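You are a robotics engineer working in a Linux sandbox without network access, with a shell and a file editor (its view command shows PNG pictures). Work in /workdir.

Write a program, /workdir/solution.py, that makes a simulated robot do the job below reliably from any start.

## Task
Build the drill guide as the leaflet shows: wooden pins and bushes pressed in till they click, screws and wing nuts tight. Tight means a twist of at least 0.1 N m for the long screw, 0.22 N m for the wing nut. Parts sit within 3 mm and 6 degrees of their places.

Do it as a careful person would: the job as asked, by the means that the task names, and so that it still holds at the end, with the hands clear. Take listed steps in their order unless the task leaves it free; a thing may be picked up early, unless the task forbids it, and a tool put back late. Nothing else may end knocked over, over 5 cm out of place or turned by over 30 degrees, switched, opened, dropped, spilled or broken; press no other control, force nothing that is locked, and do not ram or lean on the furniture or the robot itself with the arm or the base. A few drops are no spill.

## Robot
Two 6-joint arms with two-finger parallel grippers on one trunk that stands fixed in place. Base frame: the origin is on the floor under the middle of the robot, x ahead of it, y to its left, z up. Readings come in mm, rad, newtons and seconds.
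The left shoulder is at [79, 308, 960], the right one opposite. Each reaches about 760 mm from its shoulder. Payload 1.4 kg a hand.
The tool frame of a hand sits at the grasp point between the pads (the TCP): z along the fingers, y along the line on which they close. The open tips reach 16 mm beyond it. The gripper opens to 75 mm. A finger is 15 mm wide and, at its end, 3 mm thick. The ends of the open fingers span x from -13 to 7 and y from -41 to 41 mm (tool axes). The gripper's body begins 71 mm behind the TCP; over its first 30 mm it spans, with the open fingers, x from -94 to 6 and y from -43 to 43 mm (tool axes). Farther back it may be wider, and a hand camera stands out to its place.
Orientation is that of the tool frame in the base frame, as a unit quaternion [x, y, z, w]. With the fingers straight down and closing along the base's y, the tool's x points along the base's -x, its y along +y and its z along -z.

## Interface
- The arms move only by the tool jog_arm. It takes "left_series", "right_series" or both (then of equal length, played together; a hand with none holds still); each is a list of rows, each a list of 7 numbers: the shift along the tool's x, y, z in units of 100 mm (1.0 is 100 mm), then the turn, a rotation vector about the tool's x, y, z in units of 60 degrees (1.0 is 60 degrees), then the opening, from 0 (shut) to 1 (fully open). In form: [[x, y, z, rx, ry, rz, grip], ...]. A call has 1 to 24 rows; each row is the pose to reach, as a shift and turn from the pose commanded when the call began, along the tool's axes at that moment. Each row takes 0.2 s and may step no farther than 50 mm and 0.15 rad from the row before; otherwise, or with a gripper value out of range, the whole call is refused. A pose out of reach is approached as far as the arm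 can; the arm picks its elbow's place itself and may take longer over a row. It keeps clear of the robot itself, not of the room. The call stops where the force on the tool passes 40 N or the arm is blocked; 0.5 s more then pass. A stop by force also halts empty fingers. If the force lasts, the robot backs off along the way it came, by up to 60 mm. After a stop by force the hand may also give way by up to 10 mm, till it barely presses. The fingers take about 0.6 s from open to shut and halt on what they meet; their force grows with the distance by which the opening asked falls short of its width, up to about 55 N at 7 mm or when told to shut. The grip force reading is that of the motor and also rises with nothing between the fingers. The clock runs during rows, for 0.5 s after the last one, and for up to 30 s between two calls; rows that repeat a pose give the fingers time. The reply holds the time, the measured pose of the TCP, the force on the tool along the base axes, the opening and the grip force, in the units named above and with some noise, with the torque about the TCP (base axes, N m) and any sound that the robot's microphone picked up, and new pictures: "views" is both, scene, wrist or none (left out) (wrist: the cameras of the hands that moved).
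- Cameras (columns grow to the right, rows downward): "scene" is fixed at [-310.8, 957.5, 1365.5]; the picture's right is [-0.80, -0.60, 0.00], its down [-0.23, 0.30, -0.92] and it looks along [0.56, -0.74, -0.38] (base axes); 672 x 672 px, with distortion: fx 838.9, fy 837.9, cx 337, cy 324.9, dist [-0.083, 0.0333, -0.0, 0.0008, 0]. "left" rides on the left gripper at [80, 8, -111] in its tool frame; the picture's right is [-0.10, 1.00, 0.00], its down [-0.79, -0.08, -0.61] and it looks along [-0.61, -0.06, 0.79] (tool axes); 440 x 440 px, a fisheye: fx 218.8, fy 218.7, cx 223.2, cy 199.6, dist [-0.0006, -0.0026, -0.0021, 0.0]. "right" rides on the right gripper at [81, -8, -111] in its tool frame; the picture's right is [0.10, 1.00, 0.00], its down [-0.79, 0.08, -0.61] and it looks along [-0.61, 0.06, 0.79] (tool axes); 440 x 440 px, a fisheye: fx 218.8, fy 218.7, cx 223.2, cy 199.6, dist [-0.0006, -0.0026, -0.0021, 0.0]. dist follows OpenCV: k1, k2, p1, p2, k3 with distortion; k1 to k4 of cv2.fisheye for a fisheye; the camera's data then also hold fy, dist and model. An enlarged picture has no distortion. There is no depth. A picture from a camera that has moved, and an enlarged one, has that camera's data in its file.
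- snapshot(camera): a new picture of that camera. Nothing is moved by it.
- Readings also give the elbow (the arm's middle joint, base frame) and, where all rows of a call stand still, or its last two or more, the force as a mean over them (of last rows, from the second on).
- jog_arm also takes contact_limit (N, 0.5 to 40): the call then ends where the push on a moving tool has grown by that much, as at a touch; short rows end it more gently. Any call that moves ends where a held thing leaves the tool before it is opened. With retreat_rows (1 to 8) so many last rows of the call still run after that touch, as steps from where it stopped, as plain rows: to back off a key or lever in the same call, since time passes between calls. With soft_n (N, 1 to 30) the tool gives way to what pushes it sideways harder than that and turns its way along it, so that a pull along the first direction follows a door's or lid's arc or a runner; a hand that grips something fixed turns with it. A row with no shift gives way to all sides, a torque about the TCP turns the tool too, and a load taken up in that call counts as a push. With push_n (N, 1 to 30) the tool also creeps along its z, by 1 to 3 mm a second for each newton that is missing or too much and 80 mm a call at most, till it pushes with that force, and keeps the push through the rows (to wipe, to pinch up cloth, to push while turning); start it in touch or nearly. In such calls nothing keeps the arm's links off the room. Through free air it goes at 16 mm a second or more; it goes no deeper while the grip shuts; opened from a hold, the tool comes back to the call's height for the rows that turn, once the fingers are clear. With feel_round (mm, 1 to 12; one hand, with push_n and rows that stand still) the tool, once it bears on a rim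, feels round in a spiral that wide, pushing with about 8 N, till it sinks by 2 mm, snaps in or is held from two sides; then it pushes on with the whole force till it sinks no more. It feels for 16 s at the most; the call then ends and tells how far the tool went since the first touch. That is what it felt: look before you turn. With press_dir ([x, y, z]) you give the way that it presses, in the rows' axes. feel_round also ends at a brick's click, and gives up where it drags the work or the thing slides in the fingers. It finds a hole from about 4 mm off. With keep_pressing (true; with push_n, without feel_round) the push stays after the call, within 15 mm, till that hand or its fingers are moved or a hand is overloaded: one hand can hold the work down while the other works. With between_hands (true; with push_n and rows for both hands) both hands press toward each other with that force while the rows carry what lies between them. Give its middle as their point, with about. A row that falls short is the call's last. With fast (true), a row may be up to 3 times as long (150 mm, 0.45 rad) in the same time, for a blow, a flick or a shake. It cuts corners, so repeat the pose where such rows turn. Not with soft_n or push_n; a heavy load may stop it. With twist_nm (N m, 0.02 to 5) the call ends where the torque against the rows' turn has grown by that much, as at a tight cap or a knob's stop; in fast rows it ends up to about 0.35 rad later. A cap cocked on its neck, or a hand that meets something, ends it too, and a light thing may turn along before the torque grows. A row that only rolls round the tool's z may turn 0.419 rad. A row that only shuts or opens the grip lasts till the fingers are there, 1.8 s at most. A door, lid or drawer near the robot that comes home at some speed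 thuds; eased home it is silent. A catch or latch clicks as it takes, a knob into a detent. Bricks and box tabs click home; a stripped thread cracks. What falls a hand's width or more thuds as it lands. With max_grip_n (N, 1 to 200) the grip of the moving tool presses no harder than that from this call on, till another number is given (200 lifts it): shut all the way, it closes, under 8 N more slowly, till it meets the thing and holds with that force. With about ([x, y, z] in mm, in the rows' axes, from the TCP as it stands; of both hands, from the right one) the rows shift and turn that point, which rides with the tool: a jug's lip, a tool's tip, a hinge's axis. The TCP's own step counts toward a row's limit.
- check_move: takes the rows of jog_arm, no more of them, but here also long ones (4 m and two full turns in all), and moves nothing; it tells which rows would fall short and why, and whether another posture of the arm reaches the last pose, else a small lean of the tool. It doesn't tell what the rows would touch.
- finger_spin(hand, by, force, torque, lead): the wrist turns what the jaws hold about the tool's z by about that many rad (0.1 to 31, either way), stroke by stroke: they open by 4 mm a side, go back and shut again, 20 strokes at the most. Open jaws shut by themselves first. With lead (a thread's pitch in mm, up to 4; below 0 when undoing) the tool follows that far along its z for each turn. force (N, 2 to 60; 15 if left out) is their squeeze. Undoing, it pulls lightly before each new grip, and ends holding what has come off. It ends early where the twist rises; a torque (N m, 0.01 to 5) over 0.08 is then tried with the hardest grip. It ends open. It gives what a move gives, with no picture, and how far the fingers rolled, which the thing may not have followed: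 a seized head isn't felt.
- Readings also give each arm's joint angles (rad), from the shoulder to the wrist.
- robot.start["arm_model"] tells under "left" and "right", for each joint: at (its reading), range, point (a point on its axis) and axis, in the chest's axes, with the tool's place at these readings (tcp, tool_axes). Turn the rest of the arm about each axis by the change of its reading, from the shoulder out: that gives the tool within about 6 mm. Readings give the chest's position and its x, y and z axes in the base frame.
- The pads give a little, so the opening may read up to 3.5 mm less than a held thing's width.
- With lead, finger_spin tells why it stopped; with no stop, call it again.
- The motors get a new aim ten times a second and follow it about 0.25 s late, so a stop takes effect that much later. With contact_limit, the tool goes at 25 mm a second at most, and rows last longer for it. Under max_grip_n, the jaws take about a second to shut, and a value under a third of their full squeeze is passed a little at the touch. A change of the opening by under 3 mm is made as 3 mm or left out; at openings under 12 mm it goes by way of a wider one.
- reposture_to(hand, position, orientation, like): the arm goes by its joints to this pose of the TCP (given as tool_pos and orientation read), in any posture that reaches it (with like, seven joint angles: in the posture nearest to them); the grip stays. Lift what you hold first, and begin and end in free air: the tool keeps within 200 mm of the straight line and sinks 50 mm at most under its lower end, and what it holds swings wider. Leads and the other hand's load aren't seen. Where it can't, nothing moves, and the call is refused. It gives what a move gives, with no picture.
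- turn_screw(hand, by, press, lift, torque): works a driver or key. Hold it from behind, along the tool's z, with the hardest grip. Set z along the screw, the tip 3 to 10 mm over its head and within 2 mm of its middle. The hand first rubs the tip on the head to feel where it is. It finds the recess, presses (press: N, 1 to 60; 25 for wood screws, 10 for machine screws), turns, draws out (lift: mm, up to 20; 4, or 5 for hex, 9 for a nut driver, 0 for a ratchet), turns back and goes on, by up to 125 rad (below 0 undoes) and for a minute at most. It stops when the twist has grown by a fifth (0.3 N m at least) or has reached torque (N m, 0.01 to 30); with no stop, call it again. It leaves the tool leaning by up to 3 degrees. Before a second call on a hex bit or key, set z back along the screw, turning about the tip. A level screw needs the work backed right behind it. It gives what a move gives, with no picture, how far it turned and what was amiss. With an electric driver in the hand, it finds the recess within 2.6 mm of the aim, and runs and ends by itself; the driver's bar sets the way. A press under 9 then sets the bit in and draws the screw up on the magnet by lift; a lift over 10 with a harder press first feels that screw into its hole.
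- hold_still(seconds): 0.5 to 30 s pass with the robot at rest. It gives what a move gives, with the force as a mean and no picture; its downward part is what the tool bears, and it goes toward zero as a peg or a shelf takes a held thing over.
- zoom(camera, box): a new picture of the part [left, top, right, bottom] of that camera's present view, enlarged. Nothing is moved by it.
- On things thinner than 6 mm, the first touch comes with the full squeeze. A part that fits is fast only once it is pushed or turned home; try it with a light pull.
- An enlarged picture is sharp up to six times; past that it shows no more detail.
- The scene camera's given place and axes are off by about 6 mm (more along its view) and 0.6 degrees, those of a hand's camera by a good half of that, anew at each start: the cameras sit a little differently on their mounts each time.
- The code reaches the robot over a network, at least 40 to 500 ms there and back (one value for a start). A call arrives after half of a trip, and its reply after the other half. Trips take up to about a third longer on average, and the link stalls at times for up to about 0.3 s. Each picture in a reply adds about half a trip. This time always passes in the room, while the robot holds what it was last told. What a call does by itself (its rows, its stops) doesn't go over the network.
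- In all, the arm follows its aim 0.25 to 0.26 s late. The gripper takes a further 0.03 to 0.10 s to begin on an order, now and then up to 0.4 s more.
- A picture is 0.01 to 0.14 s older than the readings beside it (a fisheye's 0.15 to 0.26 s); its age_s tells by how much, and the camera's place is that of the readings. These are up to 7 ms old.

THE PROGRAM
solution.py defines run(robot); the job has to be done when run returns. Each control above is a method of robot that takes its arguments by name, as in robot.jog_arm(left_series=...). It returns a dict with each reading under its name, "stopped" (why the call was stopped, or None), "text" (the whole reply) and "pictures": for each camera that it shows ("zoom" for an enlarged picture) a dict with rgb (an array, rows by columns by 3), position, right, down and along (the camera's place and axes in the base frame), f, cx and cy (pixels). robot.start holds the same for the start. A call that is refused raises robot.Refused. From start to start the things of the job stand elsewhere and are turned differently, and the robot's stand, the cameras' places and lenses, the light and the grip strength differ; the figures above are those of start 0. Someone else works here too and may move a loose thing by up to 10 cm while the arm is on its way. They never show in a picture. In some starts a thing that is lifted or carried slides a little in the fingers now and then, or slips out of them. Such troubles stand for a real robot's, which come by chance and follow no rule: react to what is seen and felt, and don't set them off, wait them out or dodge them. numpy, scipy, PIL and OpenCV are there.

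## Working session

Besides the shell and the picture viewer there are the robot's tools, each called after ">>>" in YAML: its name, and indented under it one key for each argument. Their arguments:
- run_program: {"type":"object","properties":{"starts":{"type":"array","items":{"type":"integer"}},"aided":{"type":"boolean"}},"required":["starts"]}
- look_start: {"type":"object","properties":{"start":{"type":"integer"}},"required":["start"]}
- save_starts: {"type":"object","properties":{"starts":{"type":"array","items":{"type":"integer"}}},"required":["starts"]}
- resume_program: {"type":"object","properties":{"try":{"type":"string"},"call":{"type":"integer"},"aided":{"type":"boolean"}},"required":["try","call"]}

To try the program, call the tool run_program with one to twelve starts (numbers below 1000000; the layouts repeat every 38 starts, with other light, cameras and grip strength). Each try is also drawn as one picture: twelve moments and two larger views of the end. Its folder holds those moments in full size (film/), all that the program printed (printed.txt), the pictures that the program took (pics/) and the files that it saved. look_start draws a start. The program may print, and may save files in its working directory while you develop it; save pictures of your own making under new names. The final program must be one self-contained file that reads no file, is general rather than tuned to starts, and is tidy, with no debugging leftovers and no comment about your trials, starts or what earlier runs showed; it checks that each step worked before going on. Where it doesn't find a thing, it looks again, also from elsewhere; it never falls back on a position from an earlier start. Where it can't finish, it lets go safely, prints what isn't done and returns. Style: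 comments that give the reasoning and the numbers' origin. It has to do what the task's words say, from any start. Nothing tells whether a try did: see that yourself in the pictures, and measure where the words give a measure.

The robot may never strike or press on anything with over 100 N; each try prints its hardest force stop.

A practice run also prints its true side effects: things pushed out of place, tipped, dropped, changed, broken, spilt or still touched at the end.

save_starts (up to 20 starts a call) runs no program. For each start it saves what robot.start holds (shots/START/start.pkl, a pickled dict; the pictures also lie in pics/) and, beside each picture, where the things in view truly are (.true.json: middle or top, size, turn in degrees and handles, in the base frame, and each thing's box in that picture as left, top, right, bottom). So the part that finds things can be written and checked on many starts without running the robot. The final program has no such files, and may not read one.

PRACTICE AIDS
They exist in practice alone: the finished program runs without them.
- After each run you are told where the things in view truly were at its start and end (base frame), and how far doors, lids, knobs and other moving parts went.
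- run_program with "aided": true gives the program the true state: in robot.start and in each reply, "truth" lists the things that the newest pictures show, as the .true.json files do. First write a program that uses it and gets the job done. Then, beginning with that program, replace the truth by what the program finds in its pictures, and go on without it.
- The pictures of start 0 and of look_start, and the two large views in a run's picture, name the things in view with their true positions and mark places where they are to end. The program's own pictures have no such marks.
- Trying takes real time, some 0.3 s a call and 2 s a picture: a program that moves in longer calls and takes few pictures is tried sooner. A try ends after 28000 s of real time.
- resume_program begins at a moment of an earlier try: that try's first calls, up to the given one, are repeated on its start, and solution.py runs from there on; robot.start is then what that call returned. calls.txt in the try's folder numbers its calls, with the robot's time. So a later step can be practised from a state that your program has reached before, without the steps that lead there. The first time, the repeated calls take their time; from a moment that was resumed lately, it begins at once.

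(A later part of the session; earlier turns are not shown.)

View /tmp/m.png

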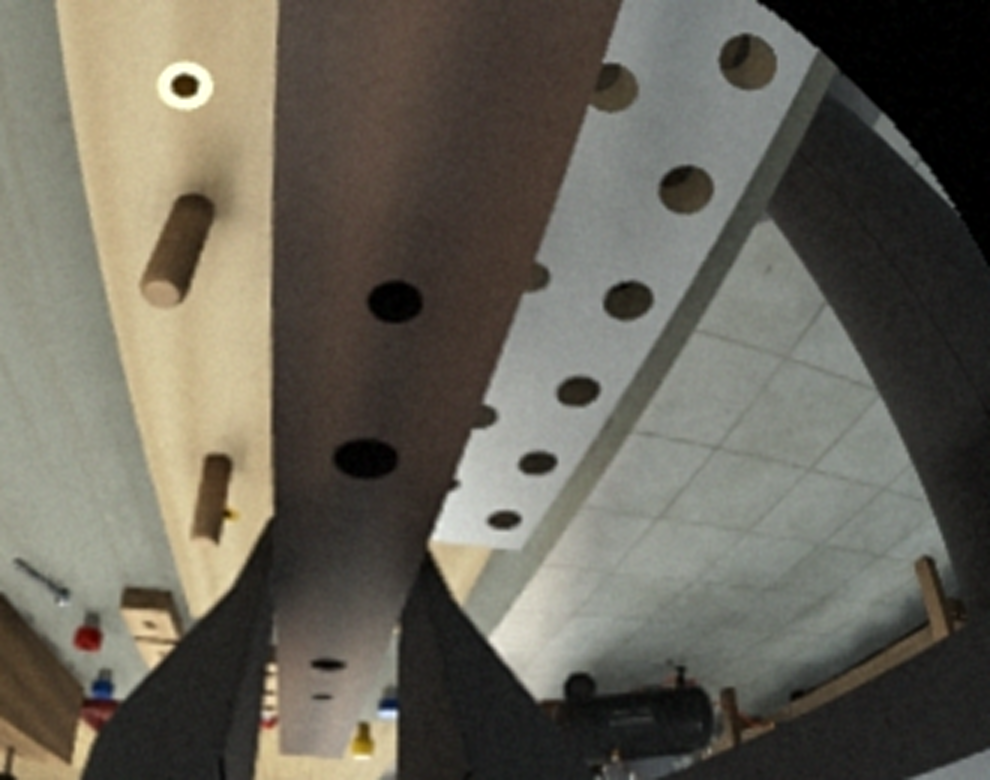

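```bash
cd /workdir && python -c "import solution; print('ok')"; wc -l solution.py; cmp solution.py clean_086.py && echo same; cat src/85_board.py
```

```text
ok
3094 solution.py
same
# ======================================================================================
# Drawing the board into reach
# ======================================================================================

STUDS = np.array([(0, 155, 43), (0, -155, 43)], float)  # where the pads take them: the tips stay over a riding plate
RIDING = [pose((-39, y, 21)) for y in (0, -80, 80)]  # places for the plate on the board, before the pins
FINGER_ROOM = 16.0  # mm beside a slab: for a finger, its play and the error of putting down


def beyond_reach(cell, T):
    """By how much (mm) the worst seat is beyond easy reach with the board at T.

    Up to 515 mm from its foot an arm leans its hand by under 15 degrees; to turn it by half a
    turn there, as a nut needs, it has to be nearer.
    """
    seats = place(T, [seat.local[:3, 3] for seat in SEATS])
    distances = np.min([np.hypot(*(seats - arm.base())[:, :2].T) for arm in cell.arms], 0)
    return (distances - [480 if seat.kind == "wing nut" else 515 for seat in SEATS]).max()


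def work_place(cell):
    """Where the board is to stand: no nearer than it has to be, and by a way clear of racks and washers."""
    room, board = distance_plan(FURNITURE + [lathe((36, z), x=x, y=y) for x, y, z in WASHER_PLACES]), cell.board

    def clear(T):
        return all(read_plan(room, place(blend(board.pose, T, share), board.solid.skin)).min() > 12 for share in (1, 0.75, 0.5))

    poses = [flat_pose(x, y, MAT) for x in range(395, 580, 5) for y in range(-180, -30, 5)]
    return min(filter(clear, poses), default=board.pose,
               key=lambda T: max(beyond_reach(cell, T), 0) + 0.1 * gap(T, board.pose)[0])


def towed(T, stud, point):
    """The board's pose once a stud is drawn to a point: the other end follows like a trailer's axle."""
    for hitch in np.linspace(place(T, stud), point, 12):
        T = flat_pose(0, 0, MAT, heading((hitch - place(T, stud * (1, -1, 1))) * np.sign(stud[1])) - np.pi / 2)
        T = shifted(T, (hitch - place(T, stud)) * (1, 1, 0))
    return T


def free_pull(cell, stud, end, berth):
    """The shift by which a stud can be drawn towards a point before the board is askew or near something.

    berth: what is kept from small parts that could not be cleared away.
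    """
    board, others = cell.board, [thing for thing in cell.things if thing not in cell.on_board()]
    room = distance_plan(FURNITURE) - 6
    for thing in others:
        room = np.minimum(room, distance_plan(thing.pieces) - (FINGER_ROOM if thing.kind in SLABS else berth))
    least = min(read_plan(room, place(board.pose, board.solid.skin)).min() - 1, 0)
    most = max(abs(heading(board.pose[:3, 0])), np.radians(9))
    start, shift = place(board.pose, stud), np.zeros(3)
    for point in np.linspace(start, end, 50):
        T = towed(board.pose, stud, point)
        if abs(heading(T[:3, 0])) > most + 0.001 or read_plan(room, place(T, board.solid.skin)).min() < least:
            break
        shift = (point - start) * (1, 1, 0)
    return shift


def pull_on(cell, goal, berth):
    """Makes the longest free pull towards a pose of the board. False where there is none."""
    stud, shift = max(((stud, free_pull(cell, stud, place(goal, stud), berth)) for stud in STUDS), key=lambda pair: np.linalg.norm(pair[1]))
    if np.linalg.norm(shift) > 7:
        pull(cell, stud, shift)
    return np.linalg.norm(shift) > 7


def pull(cell, stud, shift):
    """Draws the board along by one of its studs."""
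    board, pad = cell.board, 10 * Z
    start = place(board.pose, stud)
    arm, T = reach_for(cell, start, pad, 22, onward=shift)
    cell.travel(arm, shifted(T, 30 * Z), 22)
    if not look_at(cell, arm, board):
        raise Lost(board, "is not where it was seen")
    there = shifted(T, place(board.pose, stud) - start)
    if gap(there, T)[0] > 15:  # someone has moved it: the pull is planned anew
        return
    arm.follow(arm.line(there, 5))
    arm.trim(there, 1.5, 3)
    if 4 < arm.grip(0) < 10:
        # The aim is a little high: the board's end had better hang in the fingers than be pressed on the mat.
        end = shifted(T, shift + 2 * Z)
        if not arm.follow(arm.line(end, 6)):
            arm.trim(end, 2.5, 6, 2)
        note("pulled", shift, (arm.pose() - end)[:3, 3], arm.width(), arm.read("contact_force"))
        arm.follow([shifted(arm.pose(), Z * min(T[2, 3] - arm.pose()[2, 3], 0))])
        cell.move(board, towed(board.pose, stud, place(arm.pose(), pad)))
    let_go(cell, arm, 26)
    if not look_at(cell, arm, board):
        raise Lost(board, "has not followed the hand")


def clear_away(cell, corners):
    """Takes the small parts off a stretch of the mat."""
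    room = distance_plan([corners])
    for thing in cell.loose():
        on_mat = np.vstack(thing.pieces)[:, 2].min() < MAT + 5
        if on_mat and read_plan(room, np.vstack(thing.pieces)).min() < FINGER_ROOM + 2:
            move_to(cell, thing, stands_aside(cell, thing, thing.pose))


def front_place(cell, slab, y):
    """The free place for a slab that is nearest the mat's front edge, if that gains 10 mm; else None."""
    others = [piece for other in cell.things if other.kind in SLABS and other is not slab for piece in other.pieces]
    room, half = distance_plan(others + FURNITURE), slab.solid.high[0]
    for x in np.arange(MAT_X[0] - 5 + half, slab.pieces[0][:, 0].max() - half - 10, 2):
        if read_plan(room, place(flat_pose(x, y, MAT), slab.solid.skin)).min() > FINGER_ROOM:
            return flat_pose(x, y, MAT)
    return None


def make_way(cell, goal):
    """Moves the plate or the fence out of the board's way. False where neither can give more room.

    The plate fits on the board, before the pins and best between the studs; the fence does not.
    """
    slabs = [slab for kind in ("plate", "fence") for slab in cell.all(kind) if slab not in cell.on_board()]
    options = [(slab, cell.board.pose @ local) for slab in slabs if slab.kind == "plate" for local in RIDING]
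    options += [(slab, front_place(cell, slab, goal[1, 3])) for slab in slabs]
    for slab, T in options:
        if T is not None and slab_in_reach(cell, T):
            clear_away(cell, place(T, slab.solid.corners))
            if move_to(cell, slab, Places(cell, slab, flips(slab.kind, T))):
                return True
    return False


def slab_in_reach(cell, T):
    """A slab is gripped across, so the hand cannot lean forward to reach it: 510 mm ahead is the limit."""
    return T[0, 3] - np.mean([arm.base()[0] for arm in cell.arms]) < 510


def bring_board(cell):
    """Draws the board to where the hands can work on it, or as far as the fence lying before it needs.

    While the fence's seat is in reach, fence and plate are left lying: built in, they are out of the way.
    """
    board, goal = cell.board, work_place(cell)
    if beyond_reach(cell, board.pose) < max(beyond_reach(cell, goal), 0) + 20:
        return
    way = np.vstack([place(T, board.solid.corners) for T in (board.pose, goal)])
    cell.lane = [np.vstack([way, place(goal, board.solid.corners) * (0, 1, 1) + X * MAT_X[0]])]
    for _ in range(24):
        if np.linalg.norm(place(board.pose, STUDS) - place(goal, STUDS), axis=1).max() < 14:
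            break
        clear_away(cell, np.vstack([place(T, board.solid.corners) for T in (board.pose, goal)]))
        if pull_on(cell, goal, 6):
            continue
        # As a last means the board shoves along what no hand gets at.
        if slab_in_reach(cell, board.pose @ pose((65, 0, 0))) or not (make_way(cell, goal) or pull_on(cell, goal, -1)):
            break
    cell.lane = []


def part_slabs(cell, slab):
    """Makes room for the fingers beside a slab that no hand gets at."""
    board, plate = cell.board, cell.all("plate")[0]

    def touches(other):
        return other is not slab and read_plan(distance_plan(other.pieces), place(slab.pose, slab.solid.skin)).min() < FINGER_ROOM - 3

    free_up(cell, slab)
    if slab in cell.on_board():
        return
    if touches(board) and slab.middle[0] < board.middle[0]:  # the board is pushed off it, and drawn back as far as leaves room
        clear_away(cell, place(board.pose @ pose(30 * X), board.solid.corners))
        for stud in STUDS:
            pull(cell, stud, 24 * X)
        bring_board(cell)
    elif touches(plate) and not plate.seat:
        move_to(cell, plate, Places(cell, plate, [T for local in RIDING for T in flips("plate", board.pose @ local)]))
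```

```bash
cd /workdir && ls; ls src dev; ls -d runs/* tries/* 2>/dev/null | tail -20; cat dev/t36.py; cat dev/pack.py; cat final.py
```

```text
build.py
clean_086.py
dev
final.py
montage.py
pics
runs
shots
solution.py
src
start0
dev:
__pycache__
best_errors.pk
cal1.py
cal2.py
calls.sh
dbg.py
dry.py
edit.py
ex.py
hy1.py
kin.py
kin0.py
kin1.py
lib0.py
main.py
meas1.py
mshow.py
notes.sh
nuts.py
nuts2.py
ortho1.py
pack.py
pins3.py
presses.py
prof.py
rec.py
screws5.py
screws6.py
show.py
slabs.py
st1.py
st2.py
stats.py
t1.py
t10.py
t11.py
t12.py
t13.py
t14.py
t15.py
t16.py
t17.py
t18.py
t19.py
t2.py
t20.py
t21.py
t22.py
t23.py
t24.py
t3.py
t36.py
t4.py
t5.py
t6.py
t7.py
t8.py
t9.py
t_cal.py
t_nut.py
times.py
which

src:
10_geometry.py
20_bench.py
30_arm.py
40_views.py
45_fit.py
50_cell.py
55_survey.py
60_parts.py
65_grasps.py
70_handling.py
75_seating.py
78_turning.py
80_staging.py
85_board.py
88_search.py
90_job.py
runs/085_start34
runs/085_start35
runs/085_start36
runs/085_start37
runs/085_start59
runs/085_start61
runs/085_start63
runs/085_start65
runs/086_start100
runs/086_start104
runs/086_start107
runs/086_start111
runs/086_start112
runs/086_start77
runs/086_start80
runs/086_start83
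runs/086_start86
runs/086_start89
runs/086_start92
runs/086_start95
import sys; sys.path.insert(0,'/workdir/dev')
from dry import *
STATE['quiet']=('plan',)
for s in sys.argv[1:]:
    cell=unpickle(f'/workdir/runs/085_start{s}/s-1.pk')['cell']; fake(cell); t0=time.time(); print('START',s)
    try:
        for i,seat in enumerate(SEATS[:6]):
            d=min(np.hypot(*(seat.mouth(cell) - arm.base())[:2]) for arm in cell.arms)
            if i in (0,4) or d>575: bring_board(cell); print('  ',i,round(d),'board',cell.board.pose[:2,3].round(),'excess %.0f'%beyond_reach(cell,cell.board.pose),'%.0fs'%(time.time()-t0))
            t=next_part(cell,seat)
            a,target=deliver(cell,t,seat); cell.travel(a,shifted(target@inverse(a.hold),(seat.travel+14)*Z)); a.held=None; a.opening=a.span+12
            t.pose,t.seat=target,seat
            if i<2: a,T=reach_for(cell,place(t.pose,t.solid.high[2]*Z),TIP,0,t); print('   press lean',round(np.degrees(np.arccos(-T[2,2]))))
        print('  OK %.0fs'%(time.time()-t0))
    except Trouble as e: print('  TROUBLE',e)
"""solution.py for practice: the program with its notes, in one file"""
import sys
cap=int(sys.argv[1])
ex=open('/workdir/dev/ex.py').read().replace("sys.path.insert(0,'/workdir/dev')","pass")
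rec=open('/workdir/dev/rec.py').read()
parts=[('main',open('/workdir/dev/main.py').read()),('rec',rec),('dbg',open('/workdir/dev/dbg.py').read()),('ex',ex)]
out="import sys,types,time\nPARTS=%r\n"%parts+'''for name,text in PARTS:
    m=types.ModuleType(name); sys.modules[name]=m; exec(compile(text,name+'.py','exec'),m.__dict__)
import ex,main
def run(robot):
    t0=time.time(); plain=ex.note
    def note(*what):
        try: plain(*what)
        except Exception as e: print('note failed',what[:1],repr(e))
        if time.time()-t0>%d and what[0]!='END': raise ex.Enough
    main.note=note
    try: ex.whole(robot)
    except ex.Enough: print('CAP')
'''%cap
open('/workdir/solution.py','w').write(out)
"""the clean solution: dev/main.py without its notes"""
import ast,sys
src=open('/workdir/dev/main.py').read(); lines=src.split('\n'); drop=set()
for n in ast.walk(ast.parse(src)):
    if isinstance(n,ast.Expr) and isinstance(n.value,ast.Call) and getattr(n.value.func,'id','')=='note': drop|=set(range(n.lineno-1,n.end_lineno))
out='\n'.join(l for i,l in enumerate(lines) if i not in drop and '# DEV' not in l)
while '\n\n\n\n' in out: out=out.replace('\n\n\n\n','\n\n\n')
ast.parse(out); assert 'note(' not in out
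open(sys.argv[1] if len(sys.argv)>1 else '/workdir/solution.py','w').write(out)
```

```bash
cd /workdir && sed -n 415,445p runs/086_start112/calls.txt | cut -c1-260; ls runs/086_start112 | head -60; grep -n "" runs/086_start112/printed.txt | tail -60 | cut -c1-240
```

```text
415 718.1 s snapshot
416 720.0 s jog_arm
417 721.2 s jog_arm
418 722.1 s jog_arm
419 723.1 s jog_arm
420 724.1 s jog_arm
421 725.0 s jog_arm
422 726.4 s jog_arm
423 727.6 s jog_arm
424 730.1 s jog_arm
425 734.0 s jog_arm
426 734.0 s snapshot
427 736.4 s jog_arm
428 737.6 s jog_arm
429 738.7 s jog_arm
430 739.7 s jog_arm
431 740.7 s jog_arm
432 741.6 s jog_arm
433 742.6 s jog_arm
434 743.6 s jog_arm
435 744.5 s jog_arm
436 745.5 s jog_arm
437 746.5 s jog_arm
438 747.5 s jog_arm
439 748.4 s jog_arm
440 749.4 s jog_arm
441 750.4 s jog_arm
442 751.7 s jog_arm
443 753.9 s jog_arm
444 754.0 s snapshot
445 754.1 s snapshot
calls.txt
film
film.png
log.txt
n000.jpg
n001.jpg
n002.jpg
n003.jpg
n004.jpg
n005.jpg
n006.jpg
n007.jpg
n008.jpg
n009.jpg
n010.jpg
n011.jpg
n012.jpg
n013.jpg
n014.jpg
n015.jpg
n016.jpg
n017.jpg
n018.jpg
n019.jpg
n020.jpg
n021.jpg
n022.jpg
n023.jpg
n024.jpg
n025.jpg
n026.jpg
n027.jpg
n028.jpg
n029.jpg
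n030.jpg
n031.jpg
n032.jpg
n033.jpg
n034.jpg
n035.jpg
n036.jpg
n037.jpg
n038.jpg
n039.jpg
n040.jpg
n041.jpg
n042.jpg
n043.jpg
n044.jpg
n045.jpg
n046.jpg
n047.jpg
n048.jpg
n049.jpg
n050.jpg
n051.jpg
n052.jpg
n053.jpg
n054.jpg
n055.jpg
1:[448] TROUBLE the plate is not where it was seen
2:[564] TROUBLE no hand gets the plate at [476. -31. 759.] to its seat
3:[583] TROUBLE no hand gets the plate at [476. -31. 759.] to its seat
4:[619] TROUBLE no hand gets the plate at [ 479. -127.  760.] to its seat
5:[639] TROUBLE no hand gets the plate at [ 479. -127.  760.] to its seat
6:[680] TROUBLE no hand gets the plate at [ 481. -120.  749.] to its seat
7:[701] TROUBLE no hand gets the plate at [ 481. -120.  749.] to its seat
8:[833] TROUBLE no hand gets the plate at [ 478. -121.  763.] to its seat
9:[855] TROUBLE no hand gets the plate at [ 478. -121.  763.] to its seat
10:[878] TROUBLE the plate is not where it was seen
11:[896] TROUBLE the plate is not where it was seen
12:[911] TROUBLE no hand gets the plate at [ 478. -154.  762.] to its seat
13:[913] SAY Not done: plate, screw, screw, blue bush, red bush, blue bush, red bush, blue bush, red bush, blue bush, stop block, stop block, washer, washer, wing nut, wing nut, index pin.
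14:[913] END t=1740 cpu=228
```

```bash
cd /workdir && cat src/75_seating.py; cat src/90_job.py; cat dev/ex.py dev/dry.py
```

```text
# ======================================================================================
# Setting a part into its seat
# ======================================================================================

class Seat:
    """Where a part belongs, in the board's frame.

    travel: how far it goes down after it has met the rim of its hole, or the top of its peg.
    caught: from that depth on it cannot tip out any more. early: how much sooner than at the
    bottom the hand may let go. push: the force (N) with which it is set in.
    """

    def __init__(self, kind, position, travel, caught, early, push=6):
        self.kind, self.local, self.travel, self.caught, self.early = kind, pose(position), travel, caught, early
        self.push, self.depth = push, travel - early + 2
        self.entered = 3.5 if kind in SLABS + ("screw",) else 1.3  # a shallower touch is beside the hole
        self.past_rims = 14.5 if kind == "screw" else caught  # a screw meets the fence 12 mm down

    def mouth(self, cell):
        """The middle of the hole's rim, or of the peg's top."""
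        return place(cell.board.pose @ self.local, self.travel * Z)

    def poses(self, cell):
        """All poses in which the part is right."""
        T = cell.board.pose @ self.local
        return T @ SPINS if self.kind in ROUND or self.kind == "wing nut" else np.array(flips(self.kind, T))

    def places(self, cell, thing):
        return Places(cell, thing, self.poses(cell), early=self.early,
                      measure=turning_strain if self.kind == "wing nut" else fine_strain)


# The leaflet's steps 2 to 10, in its order.
SEATS = ([Seat("pin", (40, y, 9), 12, 5, 2, 14) for y in (48, -48)]
         + [Seat("fence", (40, 0, 21), 32, 11, 1, 8), Seat("plate", (30, 0, 41), 12, 8, 1, 9)]
         + [Seat("screw", (40, y, 15), 38, 8, 24) for y in (80, -80)]
         + [Seat("red bush" if i % 2 else "blue bush", (17, 96 - 32 * i, 42), 11, 5, 0) for i in range(7)]
         + [Seat("stop block", (-0.4, y, 21), 29, 14, 1) for y in (155, -155)]
         + [Seat("washer", (0, y, 41), 9, 3, 4.5) for y in (155, -155)]
         + [Seat("wing nut", (0, y, 43), 7, 1.5, 3) for y in (155, -155)]
         + [Seat("index pin", (41, 0, 42), 11, 4, 2)])
ON_PLATE = ("screw", "blue bush", "red bush", "index pin")


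def fit_work(cell, seat, views, reach):
    """Fits what a seat is part of; the whole work is moved with it. Returns how well the pictures bear that out.

    Only what is fast and rigid with the seat is fitted; all else just hides things.
    Its height is left as it is: the arm knows that better than a picture's scale tells it.
    """
    board, arm, point = cell.board, views[0].arm, seat.mouth(cell)
    rigid = ("plate", *ON_PLATE) if seat.kind in ON_PLATE else ("board", "pin", "fence", "washer")
    members = [thing for thing in cell.things if thing.kind in rigid and (thing.fast or thing is board)]
    solid = Solid.joined([(thing.solid, inverse(board.pose) @ thing.pose) for thing in members])
    solid.middle = place(inverse(board.pose), point)
    if arm.held:
        arm.held.pose = views[0].tool @ arm.hold
    cover = [(thing.solid, thing.pose) for thing in cell.things if thing not in members
             and np.linalg.norm(thing.middle - point) < thing.solid.radius + 90]
    T = search(solid, [board.pose], views, view_grid(views[-1], point, reach, reach / 8, 0), cover, most=200)[0]
    T, support = fit(solid, T, views, freedom((3 * X, 3 * Y), (0.012 * Z,)), max(reach / 4, 0.8), cover)
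    note("work", seat.kind, (views[-1], solid, T), support, place(T, solid.middle) - point, np.degrees(heading(T[:3, 0])))
    if support > SURE_SLAB:
        cell.move(board, T)
    return support


def sight_work(cell, seat, views, reach=7.0):
    """Updates the work's pose from pictures of a seat. Where they leave doubt, a wide picture decides."""
    before = seat.mouth(cell)
    if fit_work(cell, seat, views, reach) < 0.7:
        views = [views[0].arm.snapshot(), views[-1]]
        seek_work(cell, views[:1])
        if fit_work(cell, seat, views, 5) < SURE_SLAB:
            if seat.kind == "screw":  # nothing holds the plate down yet: it may have been lifted on its pins
                cell.all("plate")[0].fast = False
            raise Lost(cell.board, "does not show where it was seen")
    if np.linalg.norm(seat.mouth(cell) - before) > 18:
        raise Trouble("the board has moved")


class Setting:
    """A held part on its way into its seat, where it is to lie in the pose `target`."""

    SPOTS = grid(5.5, 0.4)

    def __init__(self, cell, arm, seat, target):
        self.cell, self.arm, self.seat, self.thing = cell, arm, seat, arm.held
        self.board = cell.board
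        self.local = inverse(self.board.pose) @ target
        self.touch = 2.2 + WEIGHTS.get(seat.kind, 0)  # N
        self.felt = np.zeros(3)  # by so much a touch has shown the pictures to be off
        self.tried = np.zeros((0, 3))  # where, beside the hole as it is seen, the part has come down
        self.support = 0.0  # with which the part last showed in the fingers
        self.lead = 0.5 * unit((target[:3, 3] - arm.base()) * (1, 1, 0))  # how far from its aim it lands

    def entry(self):
        """The part's pose where it meets the rim of its hole, or the top of its peg."""
        return shifted(self.board.pose @ self.local, self.seat.travel * Z)

    def mouth(self):
        """The tool's pose for that."""
        return shifted(self.entry() @ inverse(self.arm.hold), self.felt)

    def likeliest_spot(self):
        """The hole is within some 1.5 mm of where it is seen, and mostly takes a part that lands within 1 mm."""
        def near(points, spread=1.0):
            return np.exp(-0.5 * ((self.SPOTS[:, None] - points) ** 2).sum(-1) / spread ** 2)

        # A screw is seen end on, where a tilt does not show: its tip may be some mm off, towards the fingers' heels.
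        # A slab's long sides do not show how it is held along its length.
        offsets = {"screw": (0, 0, 2.5, 4.5), "fence": (0, 0, 2.5, -2.5), "plate": (0, 0, 2.5, -2.5)}.get(self.thing.kind, 0)
        offsets = np.outer(offsets, unit(self.mouth()[:3, 0] * (1, 1, 0)))
        belief = near(offsets, 1.5).sum(1) * (1 - 0.8 * near(self.tried)).prod(1)
        return self.SPOTS[(near(self.SPOTS) @ belief).argmax()]

    def picture(self):
        return self.arm.close_up(place(self.arm.pose() @ self.arm.hold, self.thing.solid.corners), 16)

    def first_look(self, offset):
        self.cell.travel(self.arm, shifted(self.mouth(), offset))
        views = [self.arm.snapshot()] + ([] if self.thing.kind in SLABS else [self.picture()])
        self.support = look_in_hand(self.arm, views[-1])
        sight_work(self.cell, self.seat, views)

    def feel_level(self):
        """Sets the part down beside its seat, to learn where along the camera's ray it is held.

        One camera cannot tell a part that is lower from one that is nearer; a touch can.
        """
        arm, obstacles = self.arm, self.cell.obstacles()
        # Only across the ray is the part's place sure enough for it to miss the hole.
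        across = unit(np.cross((self.entry() - self.mouth() @ arm.eye())[:3, 3], Z))
        aside = max(6 * across, -6 * across, key=lambda v: obstacles.around(arm, shifted(self.mouth(), v), arm.width()))
        self.first_look(14 * Z + aside)
        beside = shifted(self.mouth(), aside)
        arm.follow(arm.line(shifted(beside, 6 * Z), 6))
        arm.trim(shifted(beside, 6 * Z), 1.5, 5)
        depth = lower(arm, beside, 10, self.touch)
        note("felt", depth, arm.bearing() - arm.free)
        if depth < -7:
            raise Lost(self.thing, "touches sooner than it could as it was taken")
        self.take_up(depth)

    def take_up(self, depth):
        """Allows for a touch that has come so much lower than it should."""
        ray = (self.entry() - self.mouth() @ self.arm.eye())[:3, 3]
        self.felt = self.felt - ray / ray[2] * depth
        self.tried = self.tried + ray / ray[2] * depth * (1, 1, 0)

    def try_mouth(self, spot):
        """Comes down on the seat from just above. Returns where it lands, and how deep it goes at a light touch.

        Returns no place where the last touch has shifted the part in the fingers.
        """
        arm = self.arm
        if self.thing.kind in SLABS:
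            # A slab would hide the pins, so it is looked at on their near side.
            self.first_look(12 * Z - 42 * self.board.pose[:3, 0])
            arm.follow(arm.line(shifted(self.mouth(), 8 * Z), 8))
        else:
            for lift in (4, 0):
                hold = arm.hold
                arm.follow([shifted(arm.pose(), lift * Z), shifted(self.mouth(), 4 * Z)])
                view = self.picture()
                if look_in_hand(arm, view, afresh=False) < 0.65 * self.support:
                    return None, 0
                if gap(hold, arm.hold)[1] < 0.03:  # else it has swung in the fingers, and is set upright again
                    break
            sight_work(self.cell, self.seat, [view], 3.5)
        aim = shifted(self.mouth(), spot - self.lead)
        arm.trim(shifted(aim, 4 * Z), 0.7, 5, 3)
        depth = lower(arm, aim, self.seat.depth, self.touch)
        landed = (arm.pose() - self.mouth())[:3, 3] * (1, 1, 0)
        note("hop", (arm.pose() - self.mouth())[:3, 3], depth, spot, self.lead)
        self.tried = np.vstack([self.tried, landed])
        self.lead = np.clip(self.lead + 0.6 * (landed - spot), -2.5, 2.5)
        return shifted(self.mouth(), landed), depth

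    def catch_thread(self):
        """Turns a nut on the stud's end under a light push, then tries it with a light pull."""
        arm, start, obstacles = self.arm, self.arm.pose(), self.cell.obstacles()
        stroke = [swung(start, (start @ arm.hold)[:3, 3], -Z * np.radians(STEP * i)) for i in range(24)]
        stroke[1:] = itertools.takewhile(lambda T: arm.slack(T) > 0.05 and obstacles.around(arm, T, 40) > 0, stroke[1:])
        arm.send([arm.aim_for(T, push=3) for T in stroke], twist_nm=0.4)
        end = arm.pose()
        # 9 mm pull with about 3 N. Friction may hold a free nut back at first, but not all the way to 14 mm.
        for heights, most in (((3, 6, 9), 2.3), ((12, 14), 4.5)):
            arm.follow([shifted(end, height * Z) for height in heights])
            note("caught", len(stroke), (end - start)[:3, 3], (arm.pose() - end)[:3, 3], arm.bearing() - arm.free)
            if arm.pose()[2, 3] < end[2, 3] + most:
                arm.follow([end])
                return True
        arm.follow([shifted(T, 9 * Z) for T in stroke[::-1]])
        return False

    def pass_fence(self, hole):
        """A stop block has only 1 mm to spare beside the fence. From its top it is lifted, drawn back and turned a little."""
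        arm = self.arm
        for yaw in np.radians((0, 2, -2, 4, -4)):
            goal = shifted(swung(hole, (hole @ arm.hold)[:3, 3], yaw * Z), -2 * self.board.pose[:3, 0])
            arm.follow([shifted(goal, -4 * Z)])
            depth = lower(arm, goal, self.seat.caught + 2, self.touch + 1, touching=True)
            note("fence", yaw, depth, (arm.pose() - self.mouth())[:3, 3])
            if depth > self.seat.caught:
                break
        return shifted(arm.pose(), depth * Z), depth

    def rock_down(self, hole):
        """A slab has to meet two pins at once, and these may lean: it is rocked on their chamfers, ever harder."""
        for harder in np.arange(1, 4) * min(1 + len(self.tried), 4):
            self.arm.wiggle(5, 7, 9, swing=0.09)
            depth = lower(self.arm, hole, self.seat.depth, self.touch + harder, touching=True)
            note("rocked", harder, depth, (self.arm.pose() - hole)[:3, 3], np.degrees(turn_vector(self.arm.pose() @ inverse(hole))))
            if depth > self.seat.caught:
                break
        return depth

    def push_in(self, hole):
        """Returns how deep a push gets the part: not at all if it skids off. The push alone bends the arm aside by 4 mm."""
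        depth = lower(self.arm, hole, self.seat.depth, self.seat.push, touching=True)
        note("pushed", (self.arm.pose() - hole)[:3, 3], depth)
        return depth if np.hypot(*(self.arm.pose() - hole)[:2, 3]) < 8 else 0

    def set_in(self):
        """Returns whether the part has gone in so far that it cannot tip out.

        The arm is too soft to slide a part to its hole (it sticks, then jumps), so each try
        comes from above.
        """
        seat = self.seat
        if seat.kind not in SLABS:
            self.feel_level()
        for attempt in range(6):
            hole, depth = self.try_mouth(self.likeliest_spot() if attempt else np.zeros(3))
            if hole is None:
                break
            if seat.kind == "wing nut":
                if self.catch_thread():
                    return True
                continue
            if seat.kind == "stop block" and 6 < depth < seat.caught:
                hole, depth = self.pass_fence(hole)
            if seat.kind in SLABS and depth < seat.caught:
                # It has come down on the pins, which tells what feel_level tells of the others.
                self.take_up(0.6 * np.clip(depth, -4, 4))
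                depth = self.rock_down(hole)
            if depth > seat.entered:
                depth = self.push_in(hole)
            if seat.entered < depth < seat.past_rims:
                self.arm.wiggle(5, 9)
                depth = self.push_in(hole)
            if depth > seat.caught:
                return True
            if seat.kind in SLABS:  # of every four landings, two are turned by a degree, one to each side
                self.arm.relax()
                self.local = self.local @ flat_pose(0, 0, 0, np.radians((1, 0, 1, -2)[len(self.tried) % 4]))
        self.arm.rise(12)
        return False


def reach_for(cell, point, tip, opening, *without, onward=0 * Z):
    """The arm, and its pose, that most easily puts a point of the tool on a point of the bench and moves on from there."""
    obstacles, best = cell.obstacles(*without), (np.inf, None, None)
    axes = [hand_axes(yaw, lean) for yaw in range(-120, 121, 15) for lean in range(-15, 61, 5)]
    tools = np.array([pose(point - R @ tip, R) for R in axes])
    for arm in cell.arms:
        costs = (strain(arm, tools) + strain(arm, pose(onward) @ tools)) / 2
        for i in np.argsort(costs)[:60]:
            if costs[i] < best[0]:
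                best = min(best, (costs[i] + cramp(obstacles, arm, tools[i], opening), arm, tools[i]), key=lambda b: b[0])
    if best[1] is None:
        raise NoWay(f"no hand gets at the place {point.round()}")
    return best[1:]


def measure(cell, arm, thing):
    """Updates the pose of a part in its seat. Returns how high (mm) it stands, or None where it does not show."""
    board, seat, solid = cell.board, thing.seat, thing.solid
    local = inverse(board.pose) @ nearest_alike(thing.kind, board.pose @ seat.local, thing.pose)
< truncated lines 281-400 >
...ees. The board can be drawn while its studs are bare.
    if min(np.hypot(*(seat.mouth(cell) - arm.base())[:2]) for arm in cell.arms) > 575 and seat.kind in ("pin", *SLABS, *ON_PLATE[:3]):
        bring_board(cell)
    plate = cell.all("plate")[0]
    if seat.kind == "screw" and not plate.fast:
        build_in(cell, SEATS[3])
    seated = [thing for thing in cell.things if thing.seat is seat]
    thing = seated[0] if seated else next_part(cell, seat)
    height = height_in_seat(cell, thing) if seated else put_in(cell, thing, seat)

    def astray(height):
        """It hangs on an edge or stands beside its hole: no push would help."""
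        return height > 11 or np.hypot(*(thing.middle - seat.mouth(cell))[:2]) > 2.5

    if seat.kind not in SLABS and not thing.clicked and astray(height):
        height = height_in_seat(cell, thing)
        note("astray", height, thing.middle - seat.mouth(cell))
        if astray(height):
            height = put_in(cell, thing, seat)
    if seat.kind == "screw":
        done = height < 11 and tighten_screw(cell, thing)
    elif seat.kind == "wing nut":
        done = tighten_nut(cell, thing)
    elif seat.kind == "pin" or "bush" in seat.kind:
        height = height if thing.clicked else press(cell, thing, min(32 + 7 * thing.failures, 46))
        # A click may have gone unheard: a part that lies flush after three hard pushes is home.
        done = thing.clicked or thing.failures >= 2 and height < 1
    else:
        done = height < 1.5 or press(cell, thing, min(12 + 8 * thing.failures, 28)) < 2.5
    if not done:
        thing.failures += 1
        raise Trouble(f"the {seat.kind} is not home")
    thing.fast, thing.pose = True, nearest_alike(seat.kind, cell.board.pose @ seat.local, thing.pose)


def free_hands(cell):
    """Puts down what the hands hold, and opens them where they are shut on something fixed."""
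    for arm in cell.arms:
        thing = arm.held
        if thing and arm.width() < 1.5:
            thing.pose, thing.lost, arm.held = let_down(cell, thing.kind, arm.pose() @ arm.hold, thing), True, None
        if arm.held:
            arm.rise(32)  # it may be in a hole or over a stud
            set_aside(cell, arm)
        elif arm.opening == 0:
            let_go(cell, arm, arm.width() + 12)


def persist(cell, robot, step, *arguments):
    """Does a step. After trouble the hands are freed, lost things are found, and it is begun anew."""
    cell.caution, cell.lane, cell.left.barred, cell.right.barred = 1.0, [], [], []
    for _ in range(12):
        try:
            free_hands(cell)
            for thing in [thing for thing in cell.things if thing.lost]:
                find_again(cell, thing)
            step(cell, *arguments)
            return True
        except (Trouble, robot.Refused, ValueError, IndexError) as trouble:  # the last two: a search had nothing to choose from
            print(f"Trouble: {trouble}")
            note("TROUBLE", trouble)
            if isinstance(trouble, NoWay):
                cell.caution *= 0.6
            if cell.left.latest["time"] > PATIENCE:
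                break
    return False


def stand_clear(cell):
    for arm in cell.arms:
        cell.park(arm)


def run(robot):
    cell, undone = Cell(robot), list(SEATS)
    if persist(cell, robot, take_stock):
        for seat in SEATS:
            # The board is drawn near before the first step, and again once fence and plate are on it.
            if seat is SEATS[0] or seat is SEATS[4]:
                persist(cell, robot, bring_board)
            if not persist(cell, robot, build_in, seat):
                break
            undone.remove(seat)
            note("DONE", SEATS.index(seat), seat.kind, cell)
    for thing in cell.things:
        thing.lost = False
    persist(cell, robot, stand_clear)
    print(f"Not done: {', '.join(seat.kind for seat in undone)}." if undone else "The drill guide is built.")
"""dev-only: restore a saved cell in a resumed run; notes go to the printout and to picture sheets"""
import sys,time,pickle; sys.path.insert(0,'/workdir/dev')
import main
from main import *
from rec import *
from dbg import draw,sheet
np.set_printoptions(precision=1,suppress=True,linewidth=170)
IMS=[]; STATE={'quiet':()}
def note(*what):
    out=[]; pics=[]
    for w in what:
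        if isinstance(w,Cell): keep(w,'s%s'%what[1],quiet=True); out.append('t=%.0f cpu=%.0f'%(w.left.latest['time'],time.process_time()))
        elif isinstance(w,list) and len(w) and isinstance(w[0],View): pass
        elif isinstance(w,tuple) and len(w) and isinstance(w[0],View): pics.append(w)
        elif isinstance(w,(float,np.floating)): out.append('%.2f'%w)
        else: out.append(str(w))
    r=STATE.get('r'); line=f"[{r.n if r else ''}] "+' '.join(out)
    for w in pics:
        items=[(w[i],w[i+1],c) for i,c in zip(range(1,len(w),2),((0,255,0),(255,0,255),(0,255,255)))]
        IMS.append(cv2.resize(draw(w[0],items,text=line[:50]),(440,440))); line+=f' #{len(IMS)-1}'
        cv2.imwrite(f'n{len(IMS)-1:03d}.jpg',IMS[-1][...,::-1]); 
        if STATE.get('views') and len(w)>1:
            v=copy.copy(w[0]); v.field=None; v.arm=None; pickle.dump((what[:2] if isinstance(what[1],str) else what[:1],v,w[2]),open(f'v{len(IMS)-1:03d}.pk','wb'))
        if STATE.get('lean'): IMS[-1]=None
    if r: r.log.write('  NOTE '+line+'\n'); r.log.flush()
    if str(what[0]) not in STATE['quiet']: print(line)
main.note=note
def restore(robot,path,n=None):
    d=pickle.load(open(path,'rb')); cell=d['cell']; r=Rec(robot,n or d['n']); STATE['r']=r
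    pad(cell)
    latest=cell.left.latest; latest.update(robot.start)
    for a in cell.arms:
        a.robot=r; a.latest=latest; a.free=getattr(a,"free",0.); a.heard=""; a.span=a.width()
        if n or not d.get('aims'): a.anchor()
    for t in cell.things: t.failures=getattr(t,"failures",0); t.lost=getattr(t,"lost",False); t.solid=SOLIDS[t.kind]; t.seat=getattr(t,'seat',None); t.pose=pose(t.pose[:3,3],Rotation.from_matrix(t.pose[:3,:3]).as_matrix())
    return cell,r,d
def keep(cell,name,quiet=False,**kw):
    r=cell.left.robot; lat=cell.left.latest; pics=lat.pop('pictures',None); save(dict(cell=cell,n=r.n,aims=True,**kw),name+'.pk')
    if not quiet: note('state',name,'call',r.n)
def desc(T): return np.r_[T[:3,3],np.degrees(turn_vector(T))]
def extra(arm):
    t=arm.latest['text']; return [l[:110] for l in t.split('\n') if not l.startswith(('left_','right_','chest','time','left joints','right joints','stops so far'))]
def kinds(cell,kind): return [t for t in cell.things if t.kind==kind]
def load_view(arm,stem,width=28):
    import json
    d=json.load(open(stem+'.json')); d['rgb']=cv2.imread(stem+'.png')[...,::-1].copy(); arm.latest[f'{arm.name}_gripper_width']=width
    if 'dist' not in d and 'zoom' not in stem: d={**arm.lens,**d}
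    return View(arm,d)
def unpickle(path):
    d=pickle.load(open(path,'rb'))
    for t in d['cell'].things: t.solid=SOLIDS[t.kind]; t.failures=0; t.lost=False
    pad(d["cell"])
    return d
def pad(cell):
    cell.searched=getattr(cell,"searched",[])
    cell.lane=getattr(cell,'lane',[]); cell.caution=getattr(cell,'caution',1.0)
    for a in cell.arms: a.barred=getattr(a,"barred",[]); a.adrift=False
    for t in cell.things: t.clicked=getattr(t,'clicked',False); t.seat=getattr(t,'seat',None)
    for a in cell.arms: a.free=getattr(a,'free',0.); a.heard=''; a.held=getattr(a,'held',None)
    for a in cell.arms: a.mat_colour=getattr(a,'mat_colour',np.array([4.9,4.9,4.8]))
    for t in cell.things: t.fast=getattr(t,'fast',bool(t.seat))
    for a in cell.arms: a.errors=np.r_[a.errors,np.zeros(len(ERROR_SPREAD)-len(a.errors))]

QUIET=("candidate","rocked",'lower','slide','push','in hand','work','look','stroke','state','pressed','high','plan','grip','felt','hop','pushed','wiggled','caught','HEARD','stock','pulled','calibrated','DONE','floor','fence','astray','slab guesses','seek')
def whole(robot,quiet=QUIET):
    """the whole job with a log"""
    r=Rec(robot); STATE.update(r=r,quiet=quiet,lean=True); main.print=lambda *a:note('SAY',*a) if not str(a[0]).startswith('Trouble') else None
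    try: main.run(r)
    finally: note('END','t=%.0f cpu=%.0f'%(r.time,time.process_time()))
def onward(robot,path,quiet=QUIET,last=19):
    """the rest of the job from a kept state"""
    cell,r,d=restore(robot,path); STATE.update(quiet=quiet,lean=True); main.print=lambda *a:None
    for i,seat in enumerate(SEATS[:last+1]):
        if i<=int(os.path.basename(path)[1:-3]): continue
        if i in(0,4): persist(cell,r,bring_board)
        if not persist(cell,r,build_in,seat): break
        note('DONE',i,seat.kind,cell)
    for t in cell.things: t.lost=False
    persist(cell,r,stand_clear); note('END',i)

class Enough(BaseException): pass
def trial(robot,seats=range(20),cap=4300,tries=5,before=None,quiet=QUIET):
    """the job, or some of its seats; a seat that fails is skipped; ends at a simulated time"""
    import traceback
    r=Rec(robot); STATE.update(r=r,quiet=quiet+('seek',),lean=True); main.print=lambda *a:None
    cell=Cell(r)
    def keep_on(step,*args):
        cell.caution,cell.left.barred,cell.right.barred=1.0,[],[]
        for _ in range(tries):
            if r.time>cap: raise Enough
            try:
                free_hands(cell)
                for t in [t for t in cell.things if t.lost]: find_again(cell,t)
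                step(cell,*args); return True
            except (Trouble,r.Refused) as e:
                note('TROUBLE',e)
                if isinstance(e,NoWay): cell.caution*=0.6
            except Exception: note('BUG',traceback.format_exc()[-700:])
        return False
    try:
        keep_on(take_stock)
        for i in seats:
            if i in (0,4) or (i>4 and 4 not in seats and i==min(k for k in seats if k>4)): keep_on(bring_board); cell.lane=[]
            if i==0 and before: keep_on(before)
            if keep_on(build_in,SEATS[i]): note('DONE',i,SEATS[i].kind,cell)
            else:
                note('FAILED',i,SEATS[i].kind)
                if i<4: break
    except Enough: note('CAP')
    try:
        for t in cell.things: t.lost=False
        free_hands(cell); stand_clear(cell)
    finally: note('END','t=%.0f cpu=%.0f'%(r.time,time.process_time()))
def start_number():
    import re
    m=re.search(r'start(\d+)',os.getcwd()); return int(m.group(1)) if m else -1
def washer_flat(cell):
    t=cell.all('washer')[0]
    if t.middle[2]>748: note('washer to mat',move_to(cell,t,stands_aside(cell,t,t.pose)),t.middle)
def survey_views(run):
    """the cell as the survey left it, and the survey's pictures"""
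    import glob
    d='/workdir/runs/'+run; cell=unpickle(d+'/s-1.pk')['cell']; views=[]
    fs=sorted(glob.glob(d+'/pics/*.png'),key=lambda f:int(os.path.basename(f).split('_')[0])); zooms=0
    for f in fs[4:]:
        cam=f[:-4].split('_')[-1]
        if cam=='zoom':
            zooms+=1
            if zooms==6: break
            continue
        views.append(load_view(getattr(cell,cam),f[:-4],75))
    for a in cell.arms: a.mat_colour=mat_colour([v for v in views if v.arm is a])
    return cell,views
def noted_views(run,pattern):
    """(match, view, the notes after it) for each note that matches; the view is the newest picture then"""
    import glob,re
    d='/workdir/runs/'+run; cell=unpickle(d+'/s-1.pk')['cell']
    fs=sorted(glob.glob(d+'/pics/*.png'),key=lambda f:int(os.path.basename(f).split('_')[0]))[3:]
    L=open(d+'/log.txt').read().replace('np.float64','').split('\n'); k=-1; w={'l':75,'r':75}; out=[]
    for i,l in enumerate(L):
        p=l.split()
        if len(p)>2 and p[0].isdigit():
            if p[1] in('zoom','snapshot'): k+=1; h=p[2]
            else:
                m=re.search(r' w=([\d.]+)',l)
                if m: w[p[2]]=float(m.group(1))
        m=re.search(pattern,l) if 'NOTE' in l else None
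        if m: out.append((m,(lambda f=fs[k][:-4],h=h,wd=w[h]:load_view(cell.left if h=='l' else cell.right,f,wd)),[x for x in L[i+1:i+200] if 'NOTE' in x and ' lower ' not in x]))
    return cell,out
"""offline dry run of the planner with ideal moves"""
import sys; sys.path.insert(0,'/workdir/dev')
from ex import *
def fake(cell):
    for a in cell.arms: a.here=cell.home(a); a.opening=75
    Arm.pose=lambda a:a.here
    Arm.width=lambda a:a.opening if not a.held else a.span
    def follow(a,poses,**k): a.here=poses[-1]
    Arm.follow=follow
    main.look_at=lambda *a:True
    def take(cell,thing,g):
        a=g.arm; a.opening=g.opening; cell.travel(a,shifted(g.pose,HOVER*Z)); a.held,a.hold,a.span,a.taken_from=thing,g.hold,g.width,thing.pose; a.opening=0; a.here=shifted(g.pose,28*Z); return True
    def put_down(cell,a,target,opening):
        t=a.held; cell.travel(a,shifted(target@inverse(a.hold),10*Z)); a.held=None; a.opening=opening; a.here=shifted(a.here,12*Z)
        print('    move',t.kind,t.middle.round(),round(tilt_of(t.pose)),'->',place(target,t.solid.middle).round(),round(tilt_of(target)),a.name[0]); t.pose=target
        if t.kind in RIGHTS_ITSELF and 0.1<tilt_of(t.pose)<35: t.pose=let_down(cell,t.kind,swung(t.pose,t.pose[:3,3],unit(np.cross(t.pose[:3,2],Z))*np.radians(tilt_of(t.pose))),t)
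    def pull(cell,stud,shift):
        b=cell.board; start=place(b.pose,stud); a,T=reach_for(cell,start,10*Z,22,onward=shift); a.opening=22; cell.travel(a,shifted(T,30*Z))
        cell.move(b,towed(b.pose,stud,start+shift)); a.here=shifted(T,shift+22*Z)
        print('    pull',stud[1],shift.round(),a.name[0],round(lean_of(T)),'slack %.2f'%a.slack(T),'->',b.pose[:2,3].round(),round(np.degrees(heading(b.pose[:3,0]))))
    main.take,main.put_down,main.pull=take,put_down,pull
if __name__=='__main__':
  full=sys.argv[1]=='full'; STATE['quiet']=() if full else ('plan',)
  for s in sys.argv[2:]:
    cell=unpickle(f'/workdir/runs/014_start{s}/found3.pk')['cell']; fake(cell); t0=time.time()
    print('START',s,'feet',cell.left.base().round(),'excess %.0f'%beyond_reach(cell,cell.board.pose),'goal',work_place(cell)[:2,3],'%.0f'%beyond_reach(cell,work_place(cell)))
    try:
        for i,seat in enumerate(SEATS):
            if i in (0,4): bring_board(cell); cell.lane=[]; print('  board',cell.board.pose[:2,3].round(),'excess %.0f'%beyond_reach(cell,cell.board.pose),'%.0fs'%(time.time()-t0))
            if not full and i>=4: break
            t=next_part(cell,seat)
            if full or i in(2,3):
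                a,target=deliver(cell,t,seat); cell.travel(a,shifted(target@inverse(a.hold),(seat.travel+14)*Z)); a.held=None; a.opening=a.span+12
            else: target=seat.poses(cell)[0]
            t.pose,t.seat=target,seat
            if full and seat.kind=='wing nut': print('    stroke',len(stroke_for(cell,t,place(target,5*Z),48,180,np.array([-1.0,0,17]))[1])*STEP)
            if full and seat.kind=='screw': print('    stroke',len(stroke_for(cell,t,place(target,38*Z),20,160)[1])*STEP)
        print('  OK %.0fs'%(time.time()-t0))
    except Trouble as e: print('  TROUBLE',e)
```

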